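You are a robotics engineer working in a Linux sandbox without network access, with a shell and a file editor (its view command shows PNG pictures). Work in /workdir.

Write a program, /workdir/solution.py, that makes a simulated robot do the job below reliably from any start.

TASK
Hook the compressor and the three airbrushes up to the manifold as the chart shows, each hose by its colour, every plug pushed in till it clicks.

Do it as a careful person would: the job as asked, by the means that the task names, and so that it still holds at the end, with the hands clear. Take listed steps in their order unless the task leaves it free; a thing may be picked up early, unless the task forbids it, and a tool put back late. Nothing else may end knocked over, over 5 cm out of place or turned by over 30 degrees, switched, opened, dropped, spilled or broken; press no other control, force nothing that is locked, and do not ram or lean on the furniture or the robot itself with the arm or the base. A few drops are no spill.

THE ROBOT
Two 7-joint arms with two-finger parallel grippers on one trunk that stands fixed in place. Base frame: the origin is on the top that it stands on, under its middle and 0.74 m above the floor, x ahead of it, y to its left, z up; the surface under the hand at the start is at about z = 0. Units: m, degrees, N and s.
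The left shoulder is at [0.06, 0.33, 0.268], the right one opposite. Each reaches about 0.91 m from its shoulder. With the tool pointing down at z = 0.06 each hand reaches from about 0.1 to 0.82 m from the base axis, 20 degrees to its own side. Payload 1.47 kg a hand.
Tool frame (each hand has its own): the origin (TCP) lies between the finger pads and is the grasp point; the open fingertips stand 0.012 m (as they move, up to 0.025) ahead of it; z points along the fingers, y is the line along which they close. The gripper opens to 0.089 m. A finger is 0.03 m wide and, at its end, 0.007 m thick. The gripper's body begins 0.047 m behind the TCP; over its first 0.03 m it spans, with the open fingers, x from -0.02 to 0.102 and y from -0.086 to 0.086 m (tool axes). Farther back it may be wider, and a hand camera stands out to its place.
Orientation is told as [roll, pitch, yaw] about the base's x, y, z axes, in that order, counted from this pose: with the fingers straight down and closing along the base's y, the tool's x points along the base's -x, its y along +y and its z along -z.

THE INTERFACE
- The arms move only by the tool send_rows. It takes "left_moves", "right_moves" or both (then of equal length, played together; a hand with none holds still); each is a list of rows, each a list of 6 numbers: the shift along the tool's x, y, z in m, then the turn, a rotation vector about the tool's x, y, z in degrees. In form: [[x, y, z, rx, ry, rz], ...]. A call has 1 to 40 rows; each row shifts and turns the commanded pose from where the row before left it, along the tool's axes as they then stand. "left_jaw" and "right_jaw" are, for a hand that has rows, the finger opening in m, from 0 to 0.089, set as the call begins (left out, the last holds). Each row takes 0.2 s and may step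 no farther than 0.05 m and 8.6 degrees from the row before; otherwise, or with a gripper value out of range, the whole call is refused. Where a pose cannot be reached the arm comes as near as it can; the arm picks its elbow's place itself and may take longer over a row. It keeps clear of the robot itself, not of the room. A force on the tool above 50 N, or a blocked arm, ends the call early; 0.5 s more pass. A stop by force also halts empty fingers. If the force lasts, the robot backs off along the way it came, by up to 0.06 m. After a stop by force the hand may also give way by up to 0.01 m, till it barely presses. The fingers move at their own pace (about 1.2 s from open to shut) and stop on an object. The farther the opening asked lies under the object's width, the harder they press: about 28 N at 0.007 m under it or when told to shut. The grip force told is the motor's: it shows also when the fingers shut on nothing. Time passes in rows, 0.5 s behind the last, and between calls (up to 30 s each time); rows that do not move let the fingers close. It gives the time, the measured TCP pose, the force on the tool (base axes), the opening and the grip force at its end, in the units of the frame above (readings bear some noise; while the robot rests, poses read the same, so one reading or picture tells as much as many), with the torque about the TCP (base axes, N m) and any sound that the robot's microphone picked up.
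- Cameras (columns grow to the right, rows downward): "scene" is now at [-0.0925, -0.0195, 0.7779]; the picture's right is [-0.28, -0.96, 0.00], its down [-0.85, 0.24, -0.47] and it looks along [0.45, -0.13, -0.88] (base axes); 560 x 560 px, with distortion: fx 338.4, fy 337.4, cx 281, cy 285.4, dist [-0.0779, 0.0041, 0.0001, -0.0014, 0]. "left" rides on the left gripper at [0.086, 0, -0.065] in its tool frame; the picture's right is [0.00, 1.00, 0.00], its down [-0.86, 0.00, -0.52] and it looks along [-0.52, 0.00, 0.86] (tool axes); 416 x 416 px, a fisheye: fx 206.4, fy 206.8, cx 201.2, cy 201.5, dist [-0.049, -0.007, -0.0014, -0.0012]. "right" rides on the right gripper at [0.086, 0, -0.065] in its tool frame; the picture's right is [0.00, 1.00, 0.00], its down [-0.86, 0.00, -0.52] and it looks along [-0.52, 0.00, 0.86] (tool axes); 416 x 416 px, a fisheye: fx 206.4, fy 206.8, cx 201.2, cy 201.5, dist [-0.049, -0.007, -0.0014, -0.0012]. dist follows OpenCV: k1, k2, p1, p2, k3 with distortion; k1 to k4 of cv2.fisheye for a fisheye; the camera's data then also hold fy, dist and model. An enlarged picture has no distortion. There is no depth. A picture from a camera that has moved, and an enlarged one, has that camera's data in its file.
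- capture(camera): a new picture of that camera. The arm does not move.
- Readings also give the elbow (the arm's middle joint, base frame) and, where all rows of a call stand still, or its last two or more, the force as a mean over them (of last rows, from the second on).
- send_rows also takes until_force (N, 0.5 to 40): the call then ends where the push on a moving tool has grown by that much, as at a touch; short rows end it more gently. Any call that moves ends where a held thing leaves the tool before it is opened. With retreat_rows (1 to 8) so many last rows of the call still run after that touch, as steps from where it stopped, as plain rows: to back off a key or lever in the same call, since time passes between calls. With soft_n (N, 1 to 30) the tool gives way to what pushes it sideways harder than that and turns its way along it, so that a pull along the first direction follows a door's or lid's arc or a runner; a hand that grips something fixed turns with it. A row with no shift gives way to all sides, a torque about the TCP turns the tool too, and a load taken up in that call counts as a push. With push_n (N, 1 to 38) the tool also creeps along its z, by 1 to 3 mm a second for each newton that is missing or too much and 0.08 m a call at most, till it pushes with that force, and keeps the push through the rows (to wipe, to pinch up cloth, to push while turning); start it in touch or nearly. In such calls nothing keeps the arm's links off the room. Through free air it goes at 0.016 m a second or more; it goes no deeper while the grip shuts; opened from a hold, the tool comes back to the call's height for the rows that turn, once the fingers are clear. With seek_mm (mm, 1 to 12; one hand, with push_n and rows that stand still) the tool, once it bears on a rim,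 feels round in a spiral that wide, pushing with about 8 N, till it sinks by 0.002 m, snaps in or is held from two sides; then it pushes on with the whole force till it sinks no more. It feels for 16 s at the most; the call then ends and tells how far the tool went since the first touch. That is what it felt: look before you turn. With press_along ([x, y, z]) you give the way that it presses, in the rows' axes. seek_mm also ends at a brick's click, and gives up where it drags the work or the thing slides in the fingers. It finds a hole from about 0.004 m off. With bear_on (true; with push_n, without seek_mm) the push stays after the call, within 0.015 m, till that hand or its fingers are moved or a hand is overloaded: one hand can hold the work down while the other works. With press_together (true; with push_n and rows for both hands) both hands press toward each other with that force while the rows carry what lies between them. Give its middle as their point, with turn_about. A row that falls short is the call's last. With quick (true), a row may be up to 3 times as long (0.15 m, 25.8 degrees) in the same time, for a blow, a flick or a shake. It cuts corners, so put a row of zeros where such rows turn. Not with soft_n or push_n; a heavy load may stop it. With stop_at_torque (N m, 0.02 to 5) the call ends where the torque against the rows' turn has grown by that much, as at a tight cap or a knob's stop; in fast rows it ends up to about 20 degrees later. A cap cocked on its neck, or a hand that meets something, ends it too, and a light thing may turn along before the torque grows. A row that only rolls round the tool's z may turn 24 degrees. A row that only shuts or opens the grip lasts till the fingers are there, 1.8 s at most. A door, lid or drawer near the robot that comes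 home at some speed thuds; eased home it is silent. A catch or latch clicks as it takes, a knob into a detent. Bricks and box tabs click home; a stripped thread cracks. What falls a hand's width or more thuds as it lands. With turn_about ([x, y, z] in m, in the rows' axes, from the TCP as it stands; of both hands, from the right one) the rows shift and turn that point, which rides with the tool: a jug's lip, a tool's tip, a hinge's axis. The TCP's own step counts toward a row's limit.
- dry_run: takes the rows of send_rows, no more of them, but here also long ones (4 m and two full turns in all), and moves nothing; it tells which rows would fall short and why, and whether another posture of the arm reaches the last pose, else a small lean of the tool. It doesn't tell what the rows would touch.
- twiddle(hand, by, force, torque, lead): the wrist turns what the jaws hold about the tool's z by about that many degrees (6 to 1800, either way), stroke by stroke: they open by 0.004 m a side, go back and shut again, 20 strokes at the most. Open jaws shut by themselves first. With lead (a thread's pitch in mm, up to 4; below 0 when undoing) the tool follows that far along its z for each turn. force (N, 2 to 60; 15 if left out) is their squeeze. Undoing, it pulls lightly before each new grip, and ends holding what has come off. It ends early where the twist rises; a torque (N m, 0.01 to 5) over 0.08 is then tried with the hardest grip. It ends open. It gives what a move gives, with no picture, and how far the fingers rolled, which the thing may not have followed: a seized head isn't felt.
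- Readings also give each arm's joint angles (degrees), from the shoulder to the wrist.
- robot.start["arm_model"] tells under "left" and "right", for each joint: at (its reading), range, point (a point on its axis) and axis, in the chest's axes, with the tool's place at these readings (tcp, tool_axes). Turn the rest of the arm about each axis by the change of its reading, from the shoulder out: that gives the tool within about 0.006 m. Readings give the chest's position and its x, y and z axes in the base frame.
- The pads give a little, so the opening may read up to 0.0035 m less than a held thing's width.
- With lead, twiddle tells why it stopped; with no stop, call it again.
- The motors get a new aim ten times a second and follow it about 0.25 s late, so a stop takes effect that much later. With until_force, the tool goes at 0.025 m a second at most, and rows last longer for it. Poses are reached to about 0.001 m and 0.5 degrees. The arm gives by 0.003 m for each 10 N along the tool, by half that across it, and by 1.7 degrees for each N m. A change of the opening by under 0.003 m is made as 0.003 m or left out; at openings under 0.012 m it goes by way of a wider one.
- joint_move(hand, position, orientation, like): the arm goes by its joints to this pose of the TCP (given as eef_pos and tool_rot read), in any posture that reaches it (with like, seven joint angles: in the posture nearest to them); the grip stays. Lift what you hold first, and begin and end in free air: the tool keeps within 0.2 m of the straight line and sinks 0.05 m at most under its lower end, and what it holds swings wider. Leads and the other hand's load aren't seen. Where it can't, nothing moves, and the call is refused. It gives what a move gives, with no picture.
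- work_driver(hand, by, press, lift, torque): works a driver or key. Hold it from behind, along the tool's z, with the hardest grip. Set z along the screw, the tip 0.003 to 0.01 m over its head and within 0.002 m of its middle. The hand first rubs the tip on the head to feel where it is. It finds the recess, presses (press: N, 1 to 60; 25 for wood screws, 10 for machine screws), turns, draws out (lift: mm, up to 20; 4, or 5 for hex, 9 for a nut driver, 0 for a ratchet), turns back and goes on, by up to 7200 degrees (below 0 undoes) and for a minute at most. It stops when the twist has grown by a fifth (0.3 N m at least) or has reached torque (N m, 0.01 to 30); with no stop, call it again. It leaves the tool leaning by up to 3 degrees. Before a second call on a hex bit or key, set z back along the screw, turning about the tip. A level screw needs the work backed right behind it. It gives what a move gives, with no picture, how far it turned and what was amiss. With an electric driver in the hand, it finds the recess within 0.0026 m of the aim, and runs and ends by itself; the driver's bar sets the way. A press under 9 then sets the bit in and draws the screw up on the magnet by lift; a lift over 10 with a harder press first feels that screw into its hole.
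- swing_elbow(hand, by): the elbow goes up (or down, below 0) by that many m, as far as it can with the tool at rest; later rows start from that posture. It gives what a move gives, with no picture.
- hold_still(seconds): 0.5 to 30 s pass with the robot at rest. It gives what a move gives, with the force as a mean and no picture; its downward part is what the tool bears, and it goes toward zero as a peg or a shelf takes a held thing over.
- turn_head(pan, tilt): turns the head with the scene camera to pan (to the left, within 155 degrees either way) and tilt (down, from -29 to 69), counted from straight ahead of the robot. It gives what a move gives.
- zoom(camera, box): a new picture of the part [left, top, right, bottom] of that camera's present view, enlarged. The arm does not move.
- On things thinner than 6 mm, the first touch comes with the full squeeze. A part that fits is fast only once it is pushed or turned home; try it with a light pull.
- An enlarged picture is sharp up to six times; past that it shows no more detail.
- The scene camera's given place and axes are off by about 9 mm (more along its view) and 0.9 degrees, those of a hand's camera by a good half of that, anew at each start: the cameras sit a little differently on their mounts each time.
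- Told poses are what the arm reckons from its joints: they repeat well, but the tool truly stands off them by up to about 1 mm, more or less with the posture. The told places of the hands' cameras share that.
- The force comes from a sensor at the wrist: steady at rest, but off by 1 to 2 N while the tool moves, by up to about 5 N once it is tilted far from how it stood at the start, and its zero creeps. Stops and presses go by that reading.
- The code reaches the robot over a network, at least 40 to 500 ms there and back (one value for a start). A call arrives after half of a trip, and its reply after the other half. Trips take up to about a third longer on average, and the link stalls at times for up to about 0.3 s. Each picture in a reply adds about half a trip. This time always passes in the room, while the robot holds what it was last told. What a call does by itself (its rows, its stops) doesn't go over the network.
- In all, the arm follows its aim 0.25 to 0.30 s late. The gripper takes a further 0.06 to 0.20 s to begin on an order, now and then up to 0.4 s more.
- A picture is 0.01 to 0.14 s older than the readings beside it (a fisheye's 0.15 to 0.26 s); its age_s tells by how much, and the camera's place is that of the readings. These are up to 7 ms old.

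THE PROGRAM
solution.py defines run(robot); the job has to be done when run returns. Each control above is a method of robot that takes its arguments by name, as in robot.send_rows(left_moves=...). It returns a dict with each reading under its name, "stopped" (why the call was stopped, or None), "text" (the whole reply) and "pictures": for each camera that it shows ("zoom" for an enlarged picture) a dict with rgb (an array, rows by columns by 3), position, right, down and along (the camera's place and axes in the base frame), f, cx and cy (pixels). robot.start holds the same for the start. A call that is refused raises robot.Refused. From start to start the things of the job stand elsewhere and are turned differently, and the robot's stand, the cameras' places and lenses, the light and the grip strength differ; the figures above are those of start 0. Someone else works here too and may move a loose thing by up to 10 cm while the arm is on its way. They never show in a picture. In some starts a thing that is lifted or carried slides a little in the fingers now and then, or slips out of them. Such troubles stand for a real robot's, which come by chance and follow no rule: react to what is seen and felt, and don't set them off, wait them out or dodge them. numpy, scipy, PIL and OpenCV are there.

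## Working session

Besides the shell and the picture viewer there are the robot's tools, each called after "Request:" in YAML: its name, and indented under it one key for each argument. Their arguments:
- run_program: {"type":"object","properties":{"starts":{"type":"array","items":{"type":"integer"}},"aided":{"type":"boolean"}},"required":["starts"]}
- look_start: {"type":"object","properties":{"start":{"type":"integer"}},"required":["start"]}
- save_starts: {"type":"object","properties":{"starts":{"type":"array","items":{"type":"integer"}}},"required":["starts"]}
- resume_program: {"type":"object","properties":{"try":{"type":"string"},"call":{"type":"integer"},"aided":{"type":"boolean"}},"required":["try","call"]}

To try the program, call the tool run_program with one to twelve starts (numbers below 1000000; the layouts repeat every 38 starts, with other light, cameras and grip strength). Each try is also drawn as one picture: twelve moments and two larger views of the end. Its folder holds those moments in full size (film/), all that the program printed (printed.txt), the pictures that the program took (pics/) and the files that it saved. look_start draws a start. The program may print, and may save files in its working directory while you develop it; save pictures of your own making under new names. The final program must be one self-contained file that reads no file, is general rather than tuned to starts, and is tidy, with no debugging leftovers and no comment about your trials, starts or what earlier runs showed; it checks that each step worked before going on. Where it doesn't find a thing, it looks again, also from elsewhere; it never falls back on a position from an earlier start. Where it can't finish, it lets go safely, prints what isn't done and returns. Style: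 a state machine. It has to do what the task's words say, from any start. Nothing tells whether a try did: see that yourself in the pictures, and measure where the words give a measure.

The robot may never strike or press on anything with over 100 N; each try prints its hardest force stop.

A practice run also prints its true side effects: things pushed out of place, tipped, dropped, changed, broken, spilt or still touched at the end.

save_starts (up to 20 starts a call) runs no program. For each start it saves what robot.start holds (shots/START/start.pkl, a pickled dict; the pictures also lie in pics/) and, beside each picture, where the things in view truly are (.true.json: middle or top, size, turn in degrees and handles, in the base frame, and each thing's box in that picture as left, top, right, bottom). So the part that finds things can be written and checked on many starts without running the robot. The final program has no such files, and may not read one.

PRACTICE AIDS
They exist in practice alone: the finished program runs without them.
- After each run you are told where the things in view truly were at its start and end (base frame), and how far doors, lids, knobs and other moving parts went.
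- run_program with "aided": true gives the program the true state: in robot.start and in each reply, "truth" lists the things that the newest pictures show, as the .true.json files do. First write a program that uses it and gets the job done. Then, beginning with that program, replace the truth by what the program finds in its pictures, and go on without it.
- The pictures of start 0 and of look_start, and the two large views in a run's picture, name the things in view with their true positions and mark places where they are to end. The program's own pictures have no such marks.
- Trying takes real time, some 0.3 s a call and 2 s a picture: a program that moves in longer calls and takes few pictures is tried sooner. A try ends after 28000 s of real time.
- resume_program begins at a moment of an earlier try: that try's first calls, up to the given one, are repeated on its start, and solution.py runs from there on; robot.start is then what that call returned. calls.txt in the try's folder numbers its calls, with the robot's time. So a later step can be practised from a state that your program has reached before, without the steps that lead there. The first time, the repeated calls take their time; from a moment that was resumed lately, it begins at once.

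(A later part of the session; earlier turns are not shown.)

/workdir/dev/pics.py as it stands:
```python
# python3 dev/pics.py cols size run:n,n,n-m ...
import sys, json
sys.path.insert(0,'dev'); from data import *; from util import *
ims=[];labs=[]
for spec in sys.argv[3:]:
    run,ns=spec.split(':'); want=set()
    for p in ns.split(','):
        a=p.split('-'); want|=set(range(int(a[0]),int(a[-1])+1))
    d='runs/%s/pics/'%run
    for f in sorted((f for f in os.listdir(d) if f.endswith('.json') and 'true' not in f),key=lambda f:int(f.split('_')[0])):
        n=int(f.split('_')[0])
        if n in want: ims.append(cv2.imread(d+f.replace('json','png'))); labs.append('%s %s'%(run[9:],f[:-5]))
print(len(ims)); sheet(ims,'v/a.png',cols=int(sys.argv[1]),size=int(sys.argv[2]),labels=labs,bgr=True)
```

```bash
cd /workdir && for r in 63 101; do echo == $r; grep -v "^    push" runs/053_start$r/log.txt | cut -c1-420 | head -24; done; for r in 61 50 51; do echo == $r;  grep -v "^    push\|plug is in\|  fetch" runs/053_start$r/log.txt | cut -c1-300; done; cat > dev/insp.py <<'E'
import os,sys
ims=[]
for spec in sys.argv[3:]:
    run,a,b=spec.split(':')
    d='runs/%s/pics/'%run
    fs=sorted((f for f in os.listdir(d) if f.endswith('.png')),key=lambda f:int(f.split('_')[0]))
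    sc=[int(f.split('_')[0]) for f in fs if 'scene' in f][2:]
    ims.append(run+':'+','.join('%d'%(s+k) for s in sc[int(a):int(b)] for k in (0,1)))
os.system('python3 dev/pics.py %s %s '%(sys.argv[1],sys.argv[2])+' '.join(ims))
E
python3 dev/insp.py 4 420 053_start63:1:5 053_start101:1:3
```

```text
== 63
  draw left plug lean(-15, 0) at [0.464 0.208] 271 to [0.245 0.419]
    haul right 0.0185 [0 0 0]/[ 2  5 -4] [-1 -3  0]/[-1  4 -7] [-1 -4  1]/[ -2   4 -10] [-1 -5  4]/[ -4   3 -10] [ 1 -6  8]/[ -4   3 -10] [ 2 -7 12]/[-5  2 -9] [ 3 -8 15]/[-5  2 -9] [ 5 -8 20]/[-5  3 -8] [ 6 -9 23]/[-6  3 -8] [ 7 -9 26]/[-6  2 -8] [  9 -11  30]/[-6  2 -8] [ 11 -11  34]/[-6  2 -8] [ 12 -12  38]/[-6  1 -7] [ 14 -13  41]/[-5  2 -7]
    haul right 0.0188 [-2  1 -3]/[-5  2 -7] [-3  2 -7]/[-6  1 -7] [ -5   3 -11]/[-7  1 -7] [ -6   5 -14]/[-6  1 -7] [ -8   6 -18]/[-6  1 -7] [ -9   7 -22]/[-7  2 -8] [-10   8 -26]/[-5  3 -8] [-10   8 -26]/[-6  0 -4] [-10  10 -29]/[-3  0 -2] [-10  12 -32]/[-3  1 -2] [-11  13 -33]/[-3 -1  0] [-11  15 -35]/[-3  0  2] [-11  16 -36]/[-3 -2  6]
  no draw
  fetch manifold IN unseen: left hose lean(0, 0) at [0.389 0.14 ] -38 to [0.209 0.035] -94 h0.10 c0.25 over0 t162
fetch: the left arm finds no way
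  no draw
  fetch manifold IN unseen: left hose lean(0, 0) at [0.331 0.194] 131 to [0.166 0.074] 79 h0.10 c0.25 over0 t172
  fetch manifold IN [ 0.314 -0.024] -27: left hose lean(0, 0) at [0.209 0.033] 158 to [0.209 0.048] 90 h0.10 c0.11 over0 t234
manifold IN: the black plug is in
  fetch port 3 [0.284 0.024] 97: right hose lean(0, 0) at [ 0.297 -0.284] -90 to [ 0.342 -0.479] -119 h0.10 c0.46 over1 t365
  fetch port 3 [ 0.29  -0.178] 113: right hose lean(0, 0) at [ 0.311 -0.23 ] -74 to [ 0.221 -0.125] -86 h0.10 c0.15 over0 t420
fetch: there is no room for the fingers
  fetch port 3 [ 0.29  -0.178] 113: right hose lean(0, 0) at [ 0.351 -0.431] -95 to [ 0.306 -0.506] -99 h0.10 c0.45 over0 t448
  fetch port 3 [ 0.306 -0.243] 97: right hose lean(0, -15) at [ 0.311 -0.331] -91 to [ 0.206 -0.197] -85 h0.10 c0.14 over0 t493
port 3: the blue plug is in
  fetch port 2 [0.294 0.107] 90: right hose lean(0, 0) at [ 0.303 -0.029] -81 to [ 0.228 -0.149] -62 h0.10 c0.30 over2 t630
port 2: the pink plug is in
  fetch port 1 [0.268 0.026] 91: right hose lean(0, 0) at [ 0.271 -0.03 ] -89 to [ 0.211 -0.12 ] -84 h0.10 c0.11 over3 t770
port 1: the teal plug is in
  fetch compressor [0.237 0.254] 82: left hose lean(0, 0) at [0.234 0.166] 89 to [0.324 0.211] 83 h0.10 c0.11 over0 t898
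compressor: the black plug is in
  fetch pink airbrush unseen: right hose lean(0, 0) at [ 0.376 -0.481] -38 to [ 0.331 -0.481] -81 h0.10 c0.15 over1 t1109
pink airbrush: the pink plug is in
== 101
  draw left plug lean(0, -18) at [0.468 0.217] 271 to [0.211 0.411]
    haul right 0.0183 [0 0 0]/[-4 -3 -5] [ 0 -1  0]/[ -2   2 -12] [ 1 -1  4]/[ -4   0 -10] [ 2 -2  8]/[ -5   1 -10] [ 3 -2 11]/[-6  1 -9] [ 5 -3 15]/[-6  1 -9] [ 7 -3 20]/[-7  1 -8] [ 8 -4 23]/[-6  1 -8] [10 -4 27]/[-7  1 -8] [11 -5 29]/[-8  0 -8] [13 -6 33]/[-7  1 -8] [14 -7 37]/[-7  0 -8] [16 -8 40]/[-8 -1 -7]
    haul right 0.0183 [-2  1 -3]/[-7  1 -6] [-3  2 -6]/[-6  1 -6] [ -5   3 -10]/[-7  0 -7] [ -6   4 -13]/[-6  2 -7] [ -8   5 -18]/[-6  1 -7] [ -9   5 -21]/[-6  2 -8] [-10   6 -24]/[-5  3 -8] [-12   7 -28]/[-5  3 -8] [-13   8 -32]/[-4  3 -9] [-14   8 -36]/[-3  3 -9] [-15   9 -39]/[-4  2 -8] [-15   9 -39]/[-4 -3 -4] [-15   9 -39]/[-5 -5  3] [-15   9 -39]/[ -6 -10  10]
  fetch manifold IN [0.393 0.108] -40: left hose lean(0, 0) at [0.312 0.172] 156 to [0.312 0.307] 133 h0.10 c0.20 over0 t176
   [send_rows 226]  ['heard: thud, thud']
  no move for manifold IN unseen
  fetch port 3 [0.283 0.026] 95: right hose lean(0, 0) at [ 0.302 -0.108] -74 to [ 0.227 -0.168] -80 h0.10 c0.16 over0 t231
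fetch: there is no room for the fingers
  no move for manifold IN unseen
  fetch port 3 [0.283 0.026] 95: right hose lean(0, 0) at [ 0.307 -0.424] -98 to [ 0.322 -0.469] -98 h0.10 c0.54 over0 t266
  no move for manifold IN unseen
  fetch port 3 [ 0.283 -0.018] 98: right hose lean(0, 0) at [ 0.307 -0.279] -89 to [ 0.307 -0.354] -87 h0.10 c0.39 over0 t315
  no move for manifold IN unseen
  fetch port 3 [ 0.297 -0.093] 92: right hose lean(0, -15) at [ 0.3  -0.26] -88 to [ 0.375 -0.261] -95 h0.10 c0.31 over0 t365
  no move for manifold IN unseen
pick: there is no room for the fingers
  no move for manifold IN unseen
  fetch port 3 [ 0.337 -0.097] 107: right hose lean(0, 0) at [ 0.36  -0.181] -260 to [ 0.225 -0.121] -261 h0.10 c-0.02 over0 t454
  no move for manifold IN unseen
port 2: the pink plug is in
  no move for manifold IN unseen
port 1: the teal plug is in
  no move for manifold IN unseen
  no move for compressor unseen
== 61
    haul left 0.0187 [-1  1  0]/[ 4 -4  0] [-2  3  0]/[ 3 -5  0] [-4  7  0]/[ 3 -5  0] [-6 10  0]/[ 3 -5  0] [-8 13  0]/[ 2 -6  0] [-9 16  0]/[ 2 -7  0] [-11  20   1]/[ 2 -8  0]
  no move for pink airbrush [ 0.336 -0.449] -63
  no move for pink airbrush [ 0.334 -0.452] -65
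All plugs have clicked in.
== 50
    haul left 0.0187 [0 0 0]/[ 2 -2  0] [-2  2  0]/[ 4 -5  0] [-4  5  0]/[ 3 -6  0] [-7  8  0]/[ 3 -6  0] [-10  11   0]/[ 3 -8  0] [-12  14   0]/[ 3 -7  0] [-14  17   0]/[ 1 -9  0]
All plugs have clicked in.
== 51
    haul left 0.0188 [-1  2  0]/[ 2 -4 -2] [-1  3  0]/[ 4 -7 -2] [-3  6  0]/[ 5 -8 -2] [-4 10  0]/[ 4 -8 -2] [-5 14  0]/[ 4 -8 -2] [-6 17  1]/[ 3 -9 -2] [-8 20  0]/[ 5 -9 -2]
pick: there is no room for the fingers
pick: there is no room for the fingers
All plugs have clicked in.
12
```

```bash
cd /workdir && ls && wc -l src/* && cat src/g_fetch.py
```

```text
__pycache__
build.sh
dev
old
pics
runs
shots
solution.py
src
start0
v
   282 src/a_geometry.py
    96 src/b_colour.py
   139 src/c_fixtures.py
   190 src/d_plugs.py
   331 src/e_robot.py
   138 src/f_bench.py
   277 src/g_fetch.py
   612 src/h_job.py
  2065 total


# ---------------------------------------------------------------- taking things off the bench

PAD_HALF, PAD_THICKNESS, TIP_CLEARANCE = 0.0145, 0.007, 0.001
CLUTTER_LIMIT = 0.09
STIFF_LENGTH, LINK_LENGTH, SEATED_LENGTH, RAKE_STROKE = 0.12, 0.2, 0.036, 0.12

Part = collections.namedtuple("Part", "radius opening widths leans")
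PLUG = Part(PLUG_HEIGHT, 0.025, (0.0135, 0.0163), [(0, 0), (0, 18), (0, -18), (15, 0), (-15, 0), (0, 32), (0, -32),
                                                   (12, 25), (12, -25), (-12, 25), (-12, -25)])
HOSE = Part(0.003, 0.017, (0.002, 0.008), [(0, 0), (0, 15), (0, -15), (0, 28), (0, -28)])
HOOK = Part(0.003, 1e-4, (), [(35, 0), (25, 0)])


class Grasp(collections.namedtuple("Grasp", "arm part place yaw lean", defaults=[(0, 0)])):
    """A way to pinch a plug or a hose that lies on the bench: where, at which yaw, and with which roll and pitch."""

    @property
    def pose(self):
        """The tool's pose, with the fingers' lowest corner just clear of the bench."""
        pose = Pose(np.zeros(3), self.yaw, np.r_[self.lean, 0] @ level_axes(self.yaw))
        along, across, down = pose.axes.T
        height = (TIP_CLEARANCE + PAD_HALF * abs(along[2]) + (self.part.opening / 2 + PAD_THICKNESS) * abs(across[2])
                  - tip_reach(self.part.opening) * down[2])
        pinch = -PAD_HALF * np.clip(2 * along[2], -0.8, 0.8) * along
        pinch += (self.part.radius - height - pinch[2]) / down[2] * down
        return pose.shifted(self.place - pinch).at_height(height)

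    @property
    def raked(self):
        """The tool's pose after a stroke toward the side that it leans to."""
        return self.pose.drawn_aside(RAKE_STROKE)

    def reachable(self):
        return self.arm.reaches(self.pose)

    def cluttered(self, view):
        """Whether hoses or plugs lie in the room that the fingers need on either side."""
        beside = np.arange(self.part.radius + 0.004, self.part.opening / 2 + PAD_THICKNESS + 0.0025, 0.001)
        sides = np.array([grid(span(PAD_HALF + 0.003, 0.001), side * beside) for side in (-1, 1)])
        spots = self.place * [1, 1, 0] + HOSE_HEIGHT * UP + sides @ level_axes(self.yaw)[:2]
        return view.shows(spots, slice(LIGHT)).max(2).mean(1).max() > CLUTTER_LIMIT


def plug_grasp(takers, place, yaw):
    """A grasp from which a plug can be pushed into a socket, or None. A second hand helps if it needn't turn far."""
    for arm, limit in zip(takers, (360, 135)):
        grasp = Grasp(arm, PLUG, place - GRASP_BEHIND * heading(yaw), arm.natural_yaw(yaw))
        if abs(grasp.yaw) < limit and grasp.reachable():
            return grasp
    return None


def trailed(nodes, lead):
    """Where a chain's nodes come to lie when its first one is led along each of many paths."""
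    links = np.linalg.norm(np.diff(nodes, axis=0), axis=1)
    chains = np.repeat(nodes[:, None], lead.shape[1], 1)
    for chains[0] in lead:
        for i, link in enumerate(links):
            chains[i + 1] = chains[i] + link * unit(chains[i + 1] - chains[i])
    return chains


def thinned(places, order, apart, count):
    """The first so many indices of an order whose places lie apart from each other."""
    kept = []
    while len(order) and len(kept) < count:
        kept.append(order[0])
        order = order[np.linalg.norm(places[order] - places[order[0]], axis=1) > apart]
    return kept


class Move(collections.namedtuple("Move", "cost grasp start lay")):
    """A grasp, and the poses where the hand starts to come down again and where it lets go."""

    def path(self, pose):
        """From the pose of the grasp: out from under the sockets, up, across, and down while going forward."""
        free = pose.drawn_back(0.025).shifted(0.02 * unit((self.start.place - pose.place) * [1, 1, 0] + 1e-6))
        return [free, free.at_height(self.start.place[2]), self.start, self.lay.shifted(0.02 * UP)]


class Fetch:
    """Plans how to bring a plug that can't be taken as it lies to an open spot.

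    A hose that passes under a hung one is pulled through under it; lifted over, it would wrap round it.
    """

    def __init__(self, rig, bench, socket, takers, views, plug, mate_plug):
        self.rig, self.bench, self.socket, self.takers, self.plug = rig, bench, socket, takers, plug
        self.mate = bench.mate(socket)
        self.top = TopView(views, [other for other in bench.sockets if other.state != EMPTY and other is not self.mate])
        self.free_room = self.top.free_room(socket.colour)
        self.overhanging = bench.overhanging(socket, views)
        self.chance = np.random.default_rng(socket.tries)
        self.points, self.yaws = self.trace(mate_plug)

    def trace(self, mate_plug):
        """Points along the hose from the wanted plug on, and the heading toward that plug at each."""
        colour = self.socket.colour
        if self.plug:
            points, yaws = trace_hose(self.top, colour, self.plug.place, self.plug.yaw + 180)
            return points, yaws + 180
        if self.mate.state != EMPTY:
            start, yaw = self.as_seen(self.seat), self.mate.yaw + 180
        elif mate_plug:
            start, yaw = mate_plug.place, mate_plug.yaw + 180
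        else:
            middle = self.bench.manifold - 0.2 * heading(self.bench.yaw)
            start, yaw, _ = find_hose(self.top, colour, middle, 90 * self.takers[0].chain.side, 0.18)
        points, yaws = trace_hose(self.top, colour, start, yaw)
        return points[::-1], yaws[::-1]

    @property
    def seat(self):
        return self.mate.mouth - SEATED_LENGTH * self.mate.way

    def as_seen(self, point):
        """Where a raised point seems to lie on the bench."""
        return self.rig.scene.at_height(self.rig.scene.project(point), HOSE_HEIGHT)

    def whim(self, shape=None):
        """Noise for the costs that grows with each try, so that a move which didn't help isn't made again and again."""
        return self.chance.normal(0, 0.015 * min(self.socket.tries, 4), shape)

    def wrapping(self, plugs):
        """How far plugs that lay at these places would be on the wrong side of a hose that hangs over theirs."""
        return self.bench.beyond(self.overhanging, self.socket.mouth, plugs)

    def grasps(self):
        """The free spots on the plug and the hose with the ways to hold them, the easiest first."""
        spots = [(i, HOSE, self.points[i], self.yaws[i - 2:i + 3].mean()) for i in range(7, len(self.points) - 3, 2)]
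        if self.plug:
            spots += [(1, PLUG, self.plug.place - GRASP_BEHIND * heading(self.plug.yaw), self.plug.yaw)]
        options = []
        for i, part, place, yaw in spots:
            hangs = self.mate.state != EMPTY and part is HOSE and math.dist(place, self.as_seen(self.seat)) < 0.17
            if not hangs and not Grasp(None, part, place, yaw).cluttered(self.top):
                cost = 0.6 * i * HOSE_STEP + 0.15 * self.socket.mishaps_at(place) + self.whim()
                cost += 0.5 * (self.wrapping(place) > 0 and self.wrapping(self.points[0]) > 0 and
                               self.bench.beyond(self.overhanging, self.points[0], place) < 0)
                for arm, flip, lean in itertools.product(self.rig.arms.values(), (0, 180), part.leans):
                    grasp, side = Grasp(arm, part, place, arm.natural_yaw(yaw + flip), lean), arm.chain.side
                    strain = 0.002 * math.hypot(*lean) + 0.0003 * abs(grasp.yaw - 90 * side) + max(0, -side * place[1])
                    options.append((cost + strain + 0.3 * self.whim(), i, grasp))
        return sorted(options, key=lambda option: option[0])

    def best(self):
        """The cheapest move from three different spots, or None."""
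        moves, done = [], []
        for cost, i, grasp in self.grasps()[:500]:
            if all(abs(i - j) > 4 or arm not in (grasp.arm, None) for j, arm in done) and grasp.reachable():
                move = self.move_for(i, grasp)
                done.append((i, None if move else grasp.arm))
                moves += [move._replace(cost=move.cost + cost)] if move else []
                if len(moves) == 3 or len(done) == 14:
                    break
        return min(moves, key=lambda move: move.cost, default=None)

    def anchor_for(self, i, places):
        """For each place of the held point: the point from which the hose will run to it, and the cost of its slack.

        A hose springs back from a tight bend or a hump, and it mustn't be pulled taut against its socket.
        """
        if self.mate.state == EMPTY:
            slack = np.linalg.norm(self.points[i] - self.points[-1]) - np.linalg.norm(places - self.points[-1], axis=1)
            return self.points[-1], 0.8 * np.maximum(slack - 0.08, 0) + 0.3 * np.maximum(-slack - 0.04, 0)
        seat, out = self.seat * [1, 1, 0], -self.mate.way
        to_seat = np.linalg.norm(self.points[i:] - self.as_seen(self.seat), axis=1)
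        length = (to_seat.argmin() * HOSE_STEP + to_seat.min() - np.linalg.norm(self.as_seen(self.seat) - seat))
        apart = np.linalg.norm(places - seat, axis=1)
        leg = (length ** 2 - apart ** 2) / (2 * np.maximum(length - (places - seat) @ out, 1e-6))
        knees = seat + leg[:, None] * out
        bend = np.degrees(np.arccos(np.clip(unit(places - knees) @ out, -1, 1)))
        taut = (apart > 0.9 * length) | (leg < 0.06)
        return knees, np.where(taut, np.inf, 0.004 * np.maximum(bend - 100, 0))

    def move_for(self, i, grasp):
        """The best move from a grasp at the hose's point i, or None."""
        length, yaw = i * HOSE_STEP, wrap(grasp.yaw, self.yaws[i])
        yaw = yaw if abs(yaw - self.yaws[i]) < 90 else yaw + 180
        places = grasp.place * [1, 1, 0] + grid(span(0.3, 0.015), span(0.3, 0.015), [0.0])
        anchors, costs = self.anchor_for(i, places)
        turns = wrap(np.degrees(np.arctan2(*(places - anchors)[:, 1::-1].T)) - yaw)
        starts = places + min(length / 2, 0.05) * heading(yaw + turns)
        stiff = min(length, STIFF_LENGTH)
        shares = np.linspace(0, 1, 16)[:, None]
        hands = grasp.place + shares[..., None] * (starts - grasp.place)
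        lead = np.r_[hands, places[None]] + stiff * heading(yaw + np.r_[shares, [[1]]] * turns)
        marks = np.linspace(length - stiff, 0, math.ceil((length - stiff) / LINK_LENGTH) + 1)
        chains = np.r_[places[None], trailed(self.points[np.round(marks / HOSE_STEP).astype(int)], lead)] * [1, 1, 0]
        plugs, ways = chains[-1], unit(chains[-1] - chains[-2])
        pushed = np.maximum(((plugs - self.points[0]) * ways).sum(1), (places - grasp.place) @ heading(yaw)).clip(0)
        costs = (costs + self.awkwardness(plugs, ways) + 6 * np.maximum(0.035 - self.free_room(places), 0)
                 + 0.4 * np.linalg.norm(places - grasp.place, axis=1) + 0.0007 * np.abs(turns)
                 + 2 * (length > STIFF_LENGTH) * pushed + 0.5 * self.whim(len(places))
                 + 4 * np.maximum(self.wrapping(plugs) + 0.04, 0)
                 + 0.6 * (self.bench.beyond(self.overhanging, grasp.place, places) > 0))
        usable = (np.isfinite(costs) & (np.abs(turns) < 100) & (np.linalg.norm(plugs - self.points[0], axis=1) > 0.04)
                  & (distances_to(self.rig.boxes, places + 0.05 * UP) > 0.04) & (self.bench.margin(plugs) > 0.06))
        for j in thinned(places, np.flatnonzero(usable)[np.argsort(costs[usable])], 0.025, 20):
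            lay = grasp._replace(place=places[j], yaw=grasp.yaw + turns[j])
            if lay.reachable() and plug_grasp(self.takers, plugs[j], yaw_of(ways[j])):
                for lift in (0.075, 0.04):
                    move = Move(costs[j], grasp, lay._replace(place=starts[j]).pose.shifted(lift * UP), lay.pose)
                    if grasp.arm.plan(move.path(grasp.pose), grasp.pose):
                        return move
        return None

    def awkwardness(self, plugs, ways):
        """How hard it would be to take a plug that lay at each of these places, pointing that way."""
        room = np.min([self.free_room(plugs + by * ways) for by in (-0.03, -0.01, 0.02)], 0)
        from_fixtures = np.minimum(*(distances_to(self.rig.boxes, plugs + z * UP) for z in (PORT_HEIGHT, BRUSH_HEIGHT)))
        first, last = self.takers[0].chain, self.takers[-1].chain
        shoulders = np.where(ways[:, 1:2] * last.side > 0, last.shoulder, first.shoulder)
        from_shoulder = np.linalg.norm((plugs - shoulders)[:, :2], axis=1)
        lacking = (1.5 * np.maximum(0.05 - room, 0) + 1.5 * np.maximum(0.08 - from_fixtures, 0)
                   + np.maximum(0.27 - from_shoulder, 0) + np.maximum(from_shoulder - 0.65, 0)
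                   + np.maximum(0.17 - plugs[:, 0], 0) + 0.3 * np.maximum(plugs[:, 1] - 0.4, 0))
        from_socket = np.linalg.norm(plugs - self.socket.mouth, axis=1)
        return 4 * lacking + 0.1 * from_socket + np.maximum(from_socket - 0.37, 0)

    def hook(self):
        """Where shut fingers can come down behind a hose that lies at the foot of the sockets, or None."""
        spots = [i for i in range(1, len(self.points) - 3, 2) if self.bench.ahead(self.points[i]) > -0.1]
        for i in sorted(spots, key=lambda i: i * HOSE_STEP + 4 * self.whim()):
            for arm, flip, (roll, _) in itertools.product(self.takers, (0, 180), HOOK.leans):
                yaw = arm.natural_yaw(self.yaws[i] + flip)
                side = np.sign(heading(yaw + 90) @ heading(self.bench.yaw))
                grasp = Grasp(arm, HOOK, self.points[i] + 0.024 * side * heading(yaw + 90), yaw, (side * roll, 0))
                poses = (grasp.pose, grasp.pose.drawn_back(LOOK_RISE), grasp.raked)
                is_new = not self.socket.mishaps_at(grasp.place)
                if is_new and all(arm.posture(pose, opening=HOOK.opening) for pose in poses):
                    return grasp
        return None


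class Draw:
    """Plans how to pull a hose that runs under the compressor out by one of its ends."""

    def __init__(self, rig, bench, socket, views, plug):
        self.rig, self.bench, self.socket, self.plug = rig, bench, socket, plug
        self.arm = rig.arms["left" if bench.across(plug.place) > bench.across(bench.outlet.mouth) else "right"]
        self.points, self.yaws = trace_hose(TopView(views, []), plug.colour, plug.place, plug.yaw + 180)
        under = bench.compressor.distances(self.points + 0.06 * heading(self.yaws) + 0.05 * UP)[:45] < -0.005
        self.is_pinned, self.entry = under.any(), under.argmax()

    def best(self):
        """A move from as near the compressor as leaves the other hand room at its socket, or None."""
        arm, plug, outlet = self.arm, self.plug, self.bench.outlet
        spots = [(HOSE, self.points[i], self.yaws[i]) for i in range(self.entry, 6, -2)]
        spots += [(PLUG, plug.place - GRASP_BEHIND * heading(plug.yaw), plug.yaw)]
        holder = Box(outlet.mouth, outlet.yaw, (-0.11, 0.02), (-0.05, 0.05), (0.05, 0.4))
        with self.rig.among(self.rig.boxes + [holder]):
            for part, place, yaw in sorted(spots, key=lambda spot: self.socket.mishaps_at(spot[1])):
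                grasps = (Grasp(arm, part, place, arm.natural_yaw(yaw + flip), lean)
                          for lean in part.leans for flip in (0, 180))
                grasp = next(filter(Grasp.reachable, grasps), None)
                move = grasp and self.move_for(grasp)
                if move:
                    return move
        return None

    def move_for(self, grasp):
        """The pull from a grasp that draws the most hose out while its plug stays on the bench, or None."""
        bench, shifts = self.bench, grid(span(0.3, 0.015), span(0.3, 0.015), [0.0])
        pin = self.points[self.entry] + 0.1 * heading(self.yaws[self.entry])
        places, margins = grasp.place + shifts, bench.margin(self.plug.place + shifts)
        costs = math.dist(grasp.place, pin) - np.linalg.norm(places - pin, axis=1) + np.maximum(0.04 - margins, 0) / 2
        usable = (costs < -0.04) & (margins > -0.04) & (bench.margin(places) > 0.02) & (bench.ahead(places) < -0.05)
        order = thinned(places, np.flatnonzero(usable)[np.argsort(costs[usable])], 0.02, 200)
        for j, twist in itertools.product(order, (0, 30, 60)):
            lay = grasp._replace(place=places[j], yaw=grasp.yaw - self.arm.chain.side * twist)
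            move = Move(costs[j], grasp, lay.pose.shifted(0.02 * UP), lay.pose)
            if lay.reachable() and self.arm.plan([move.start], grasp.pose):
                return move
        return None
```

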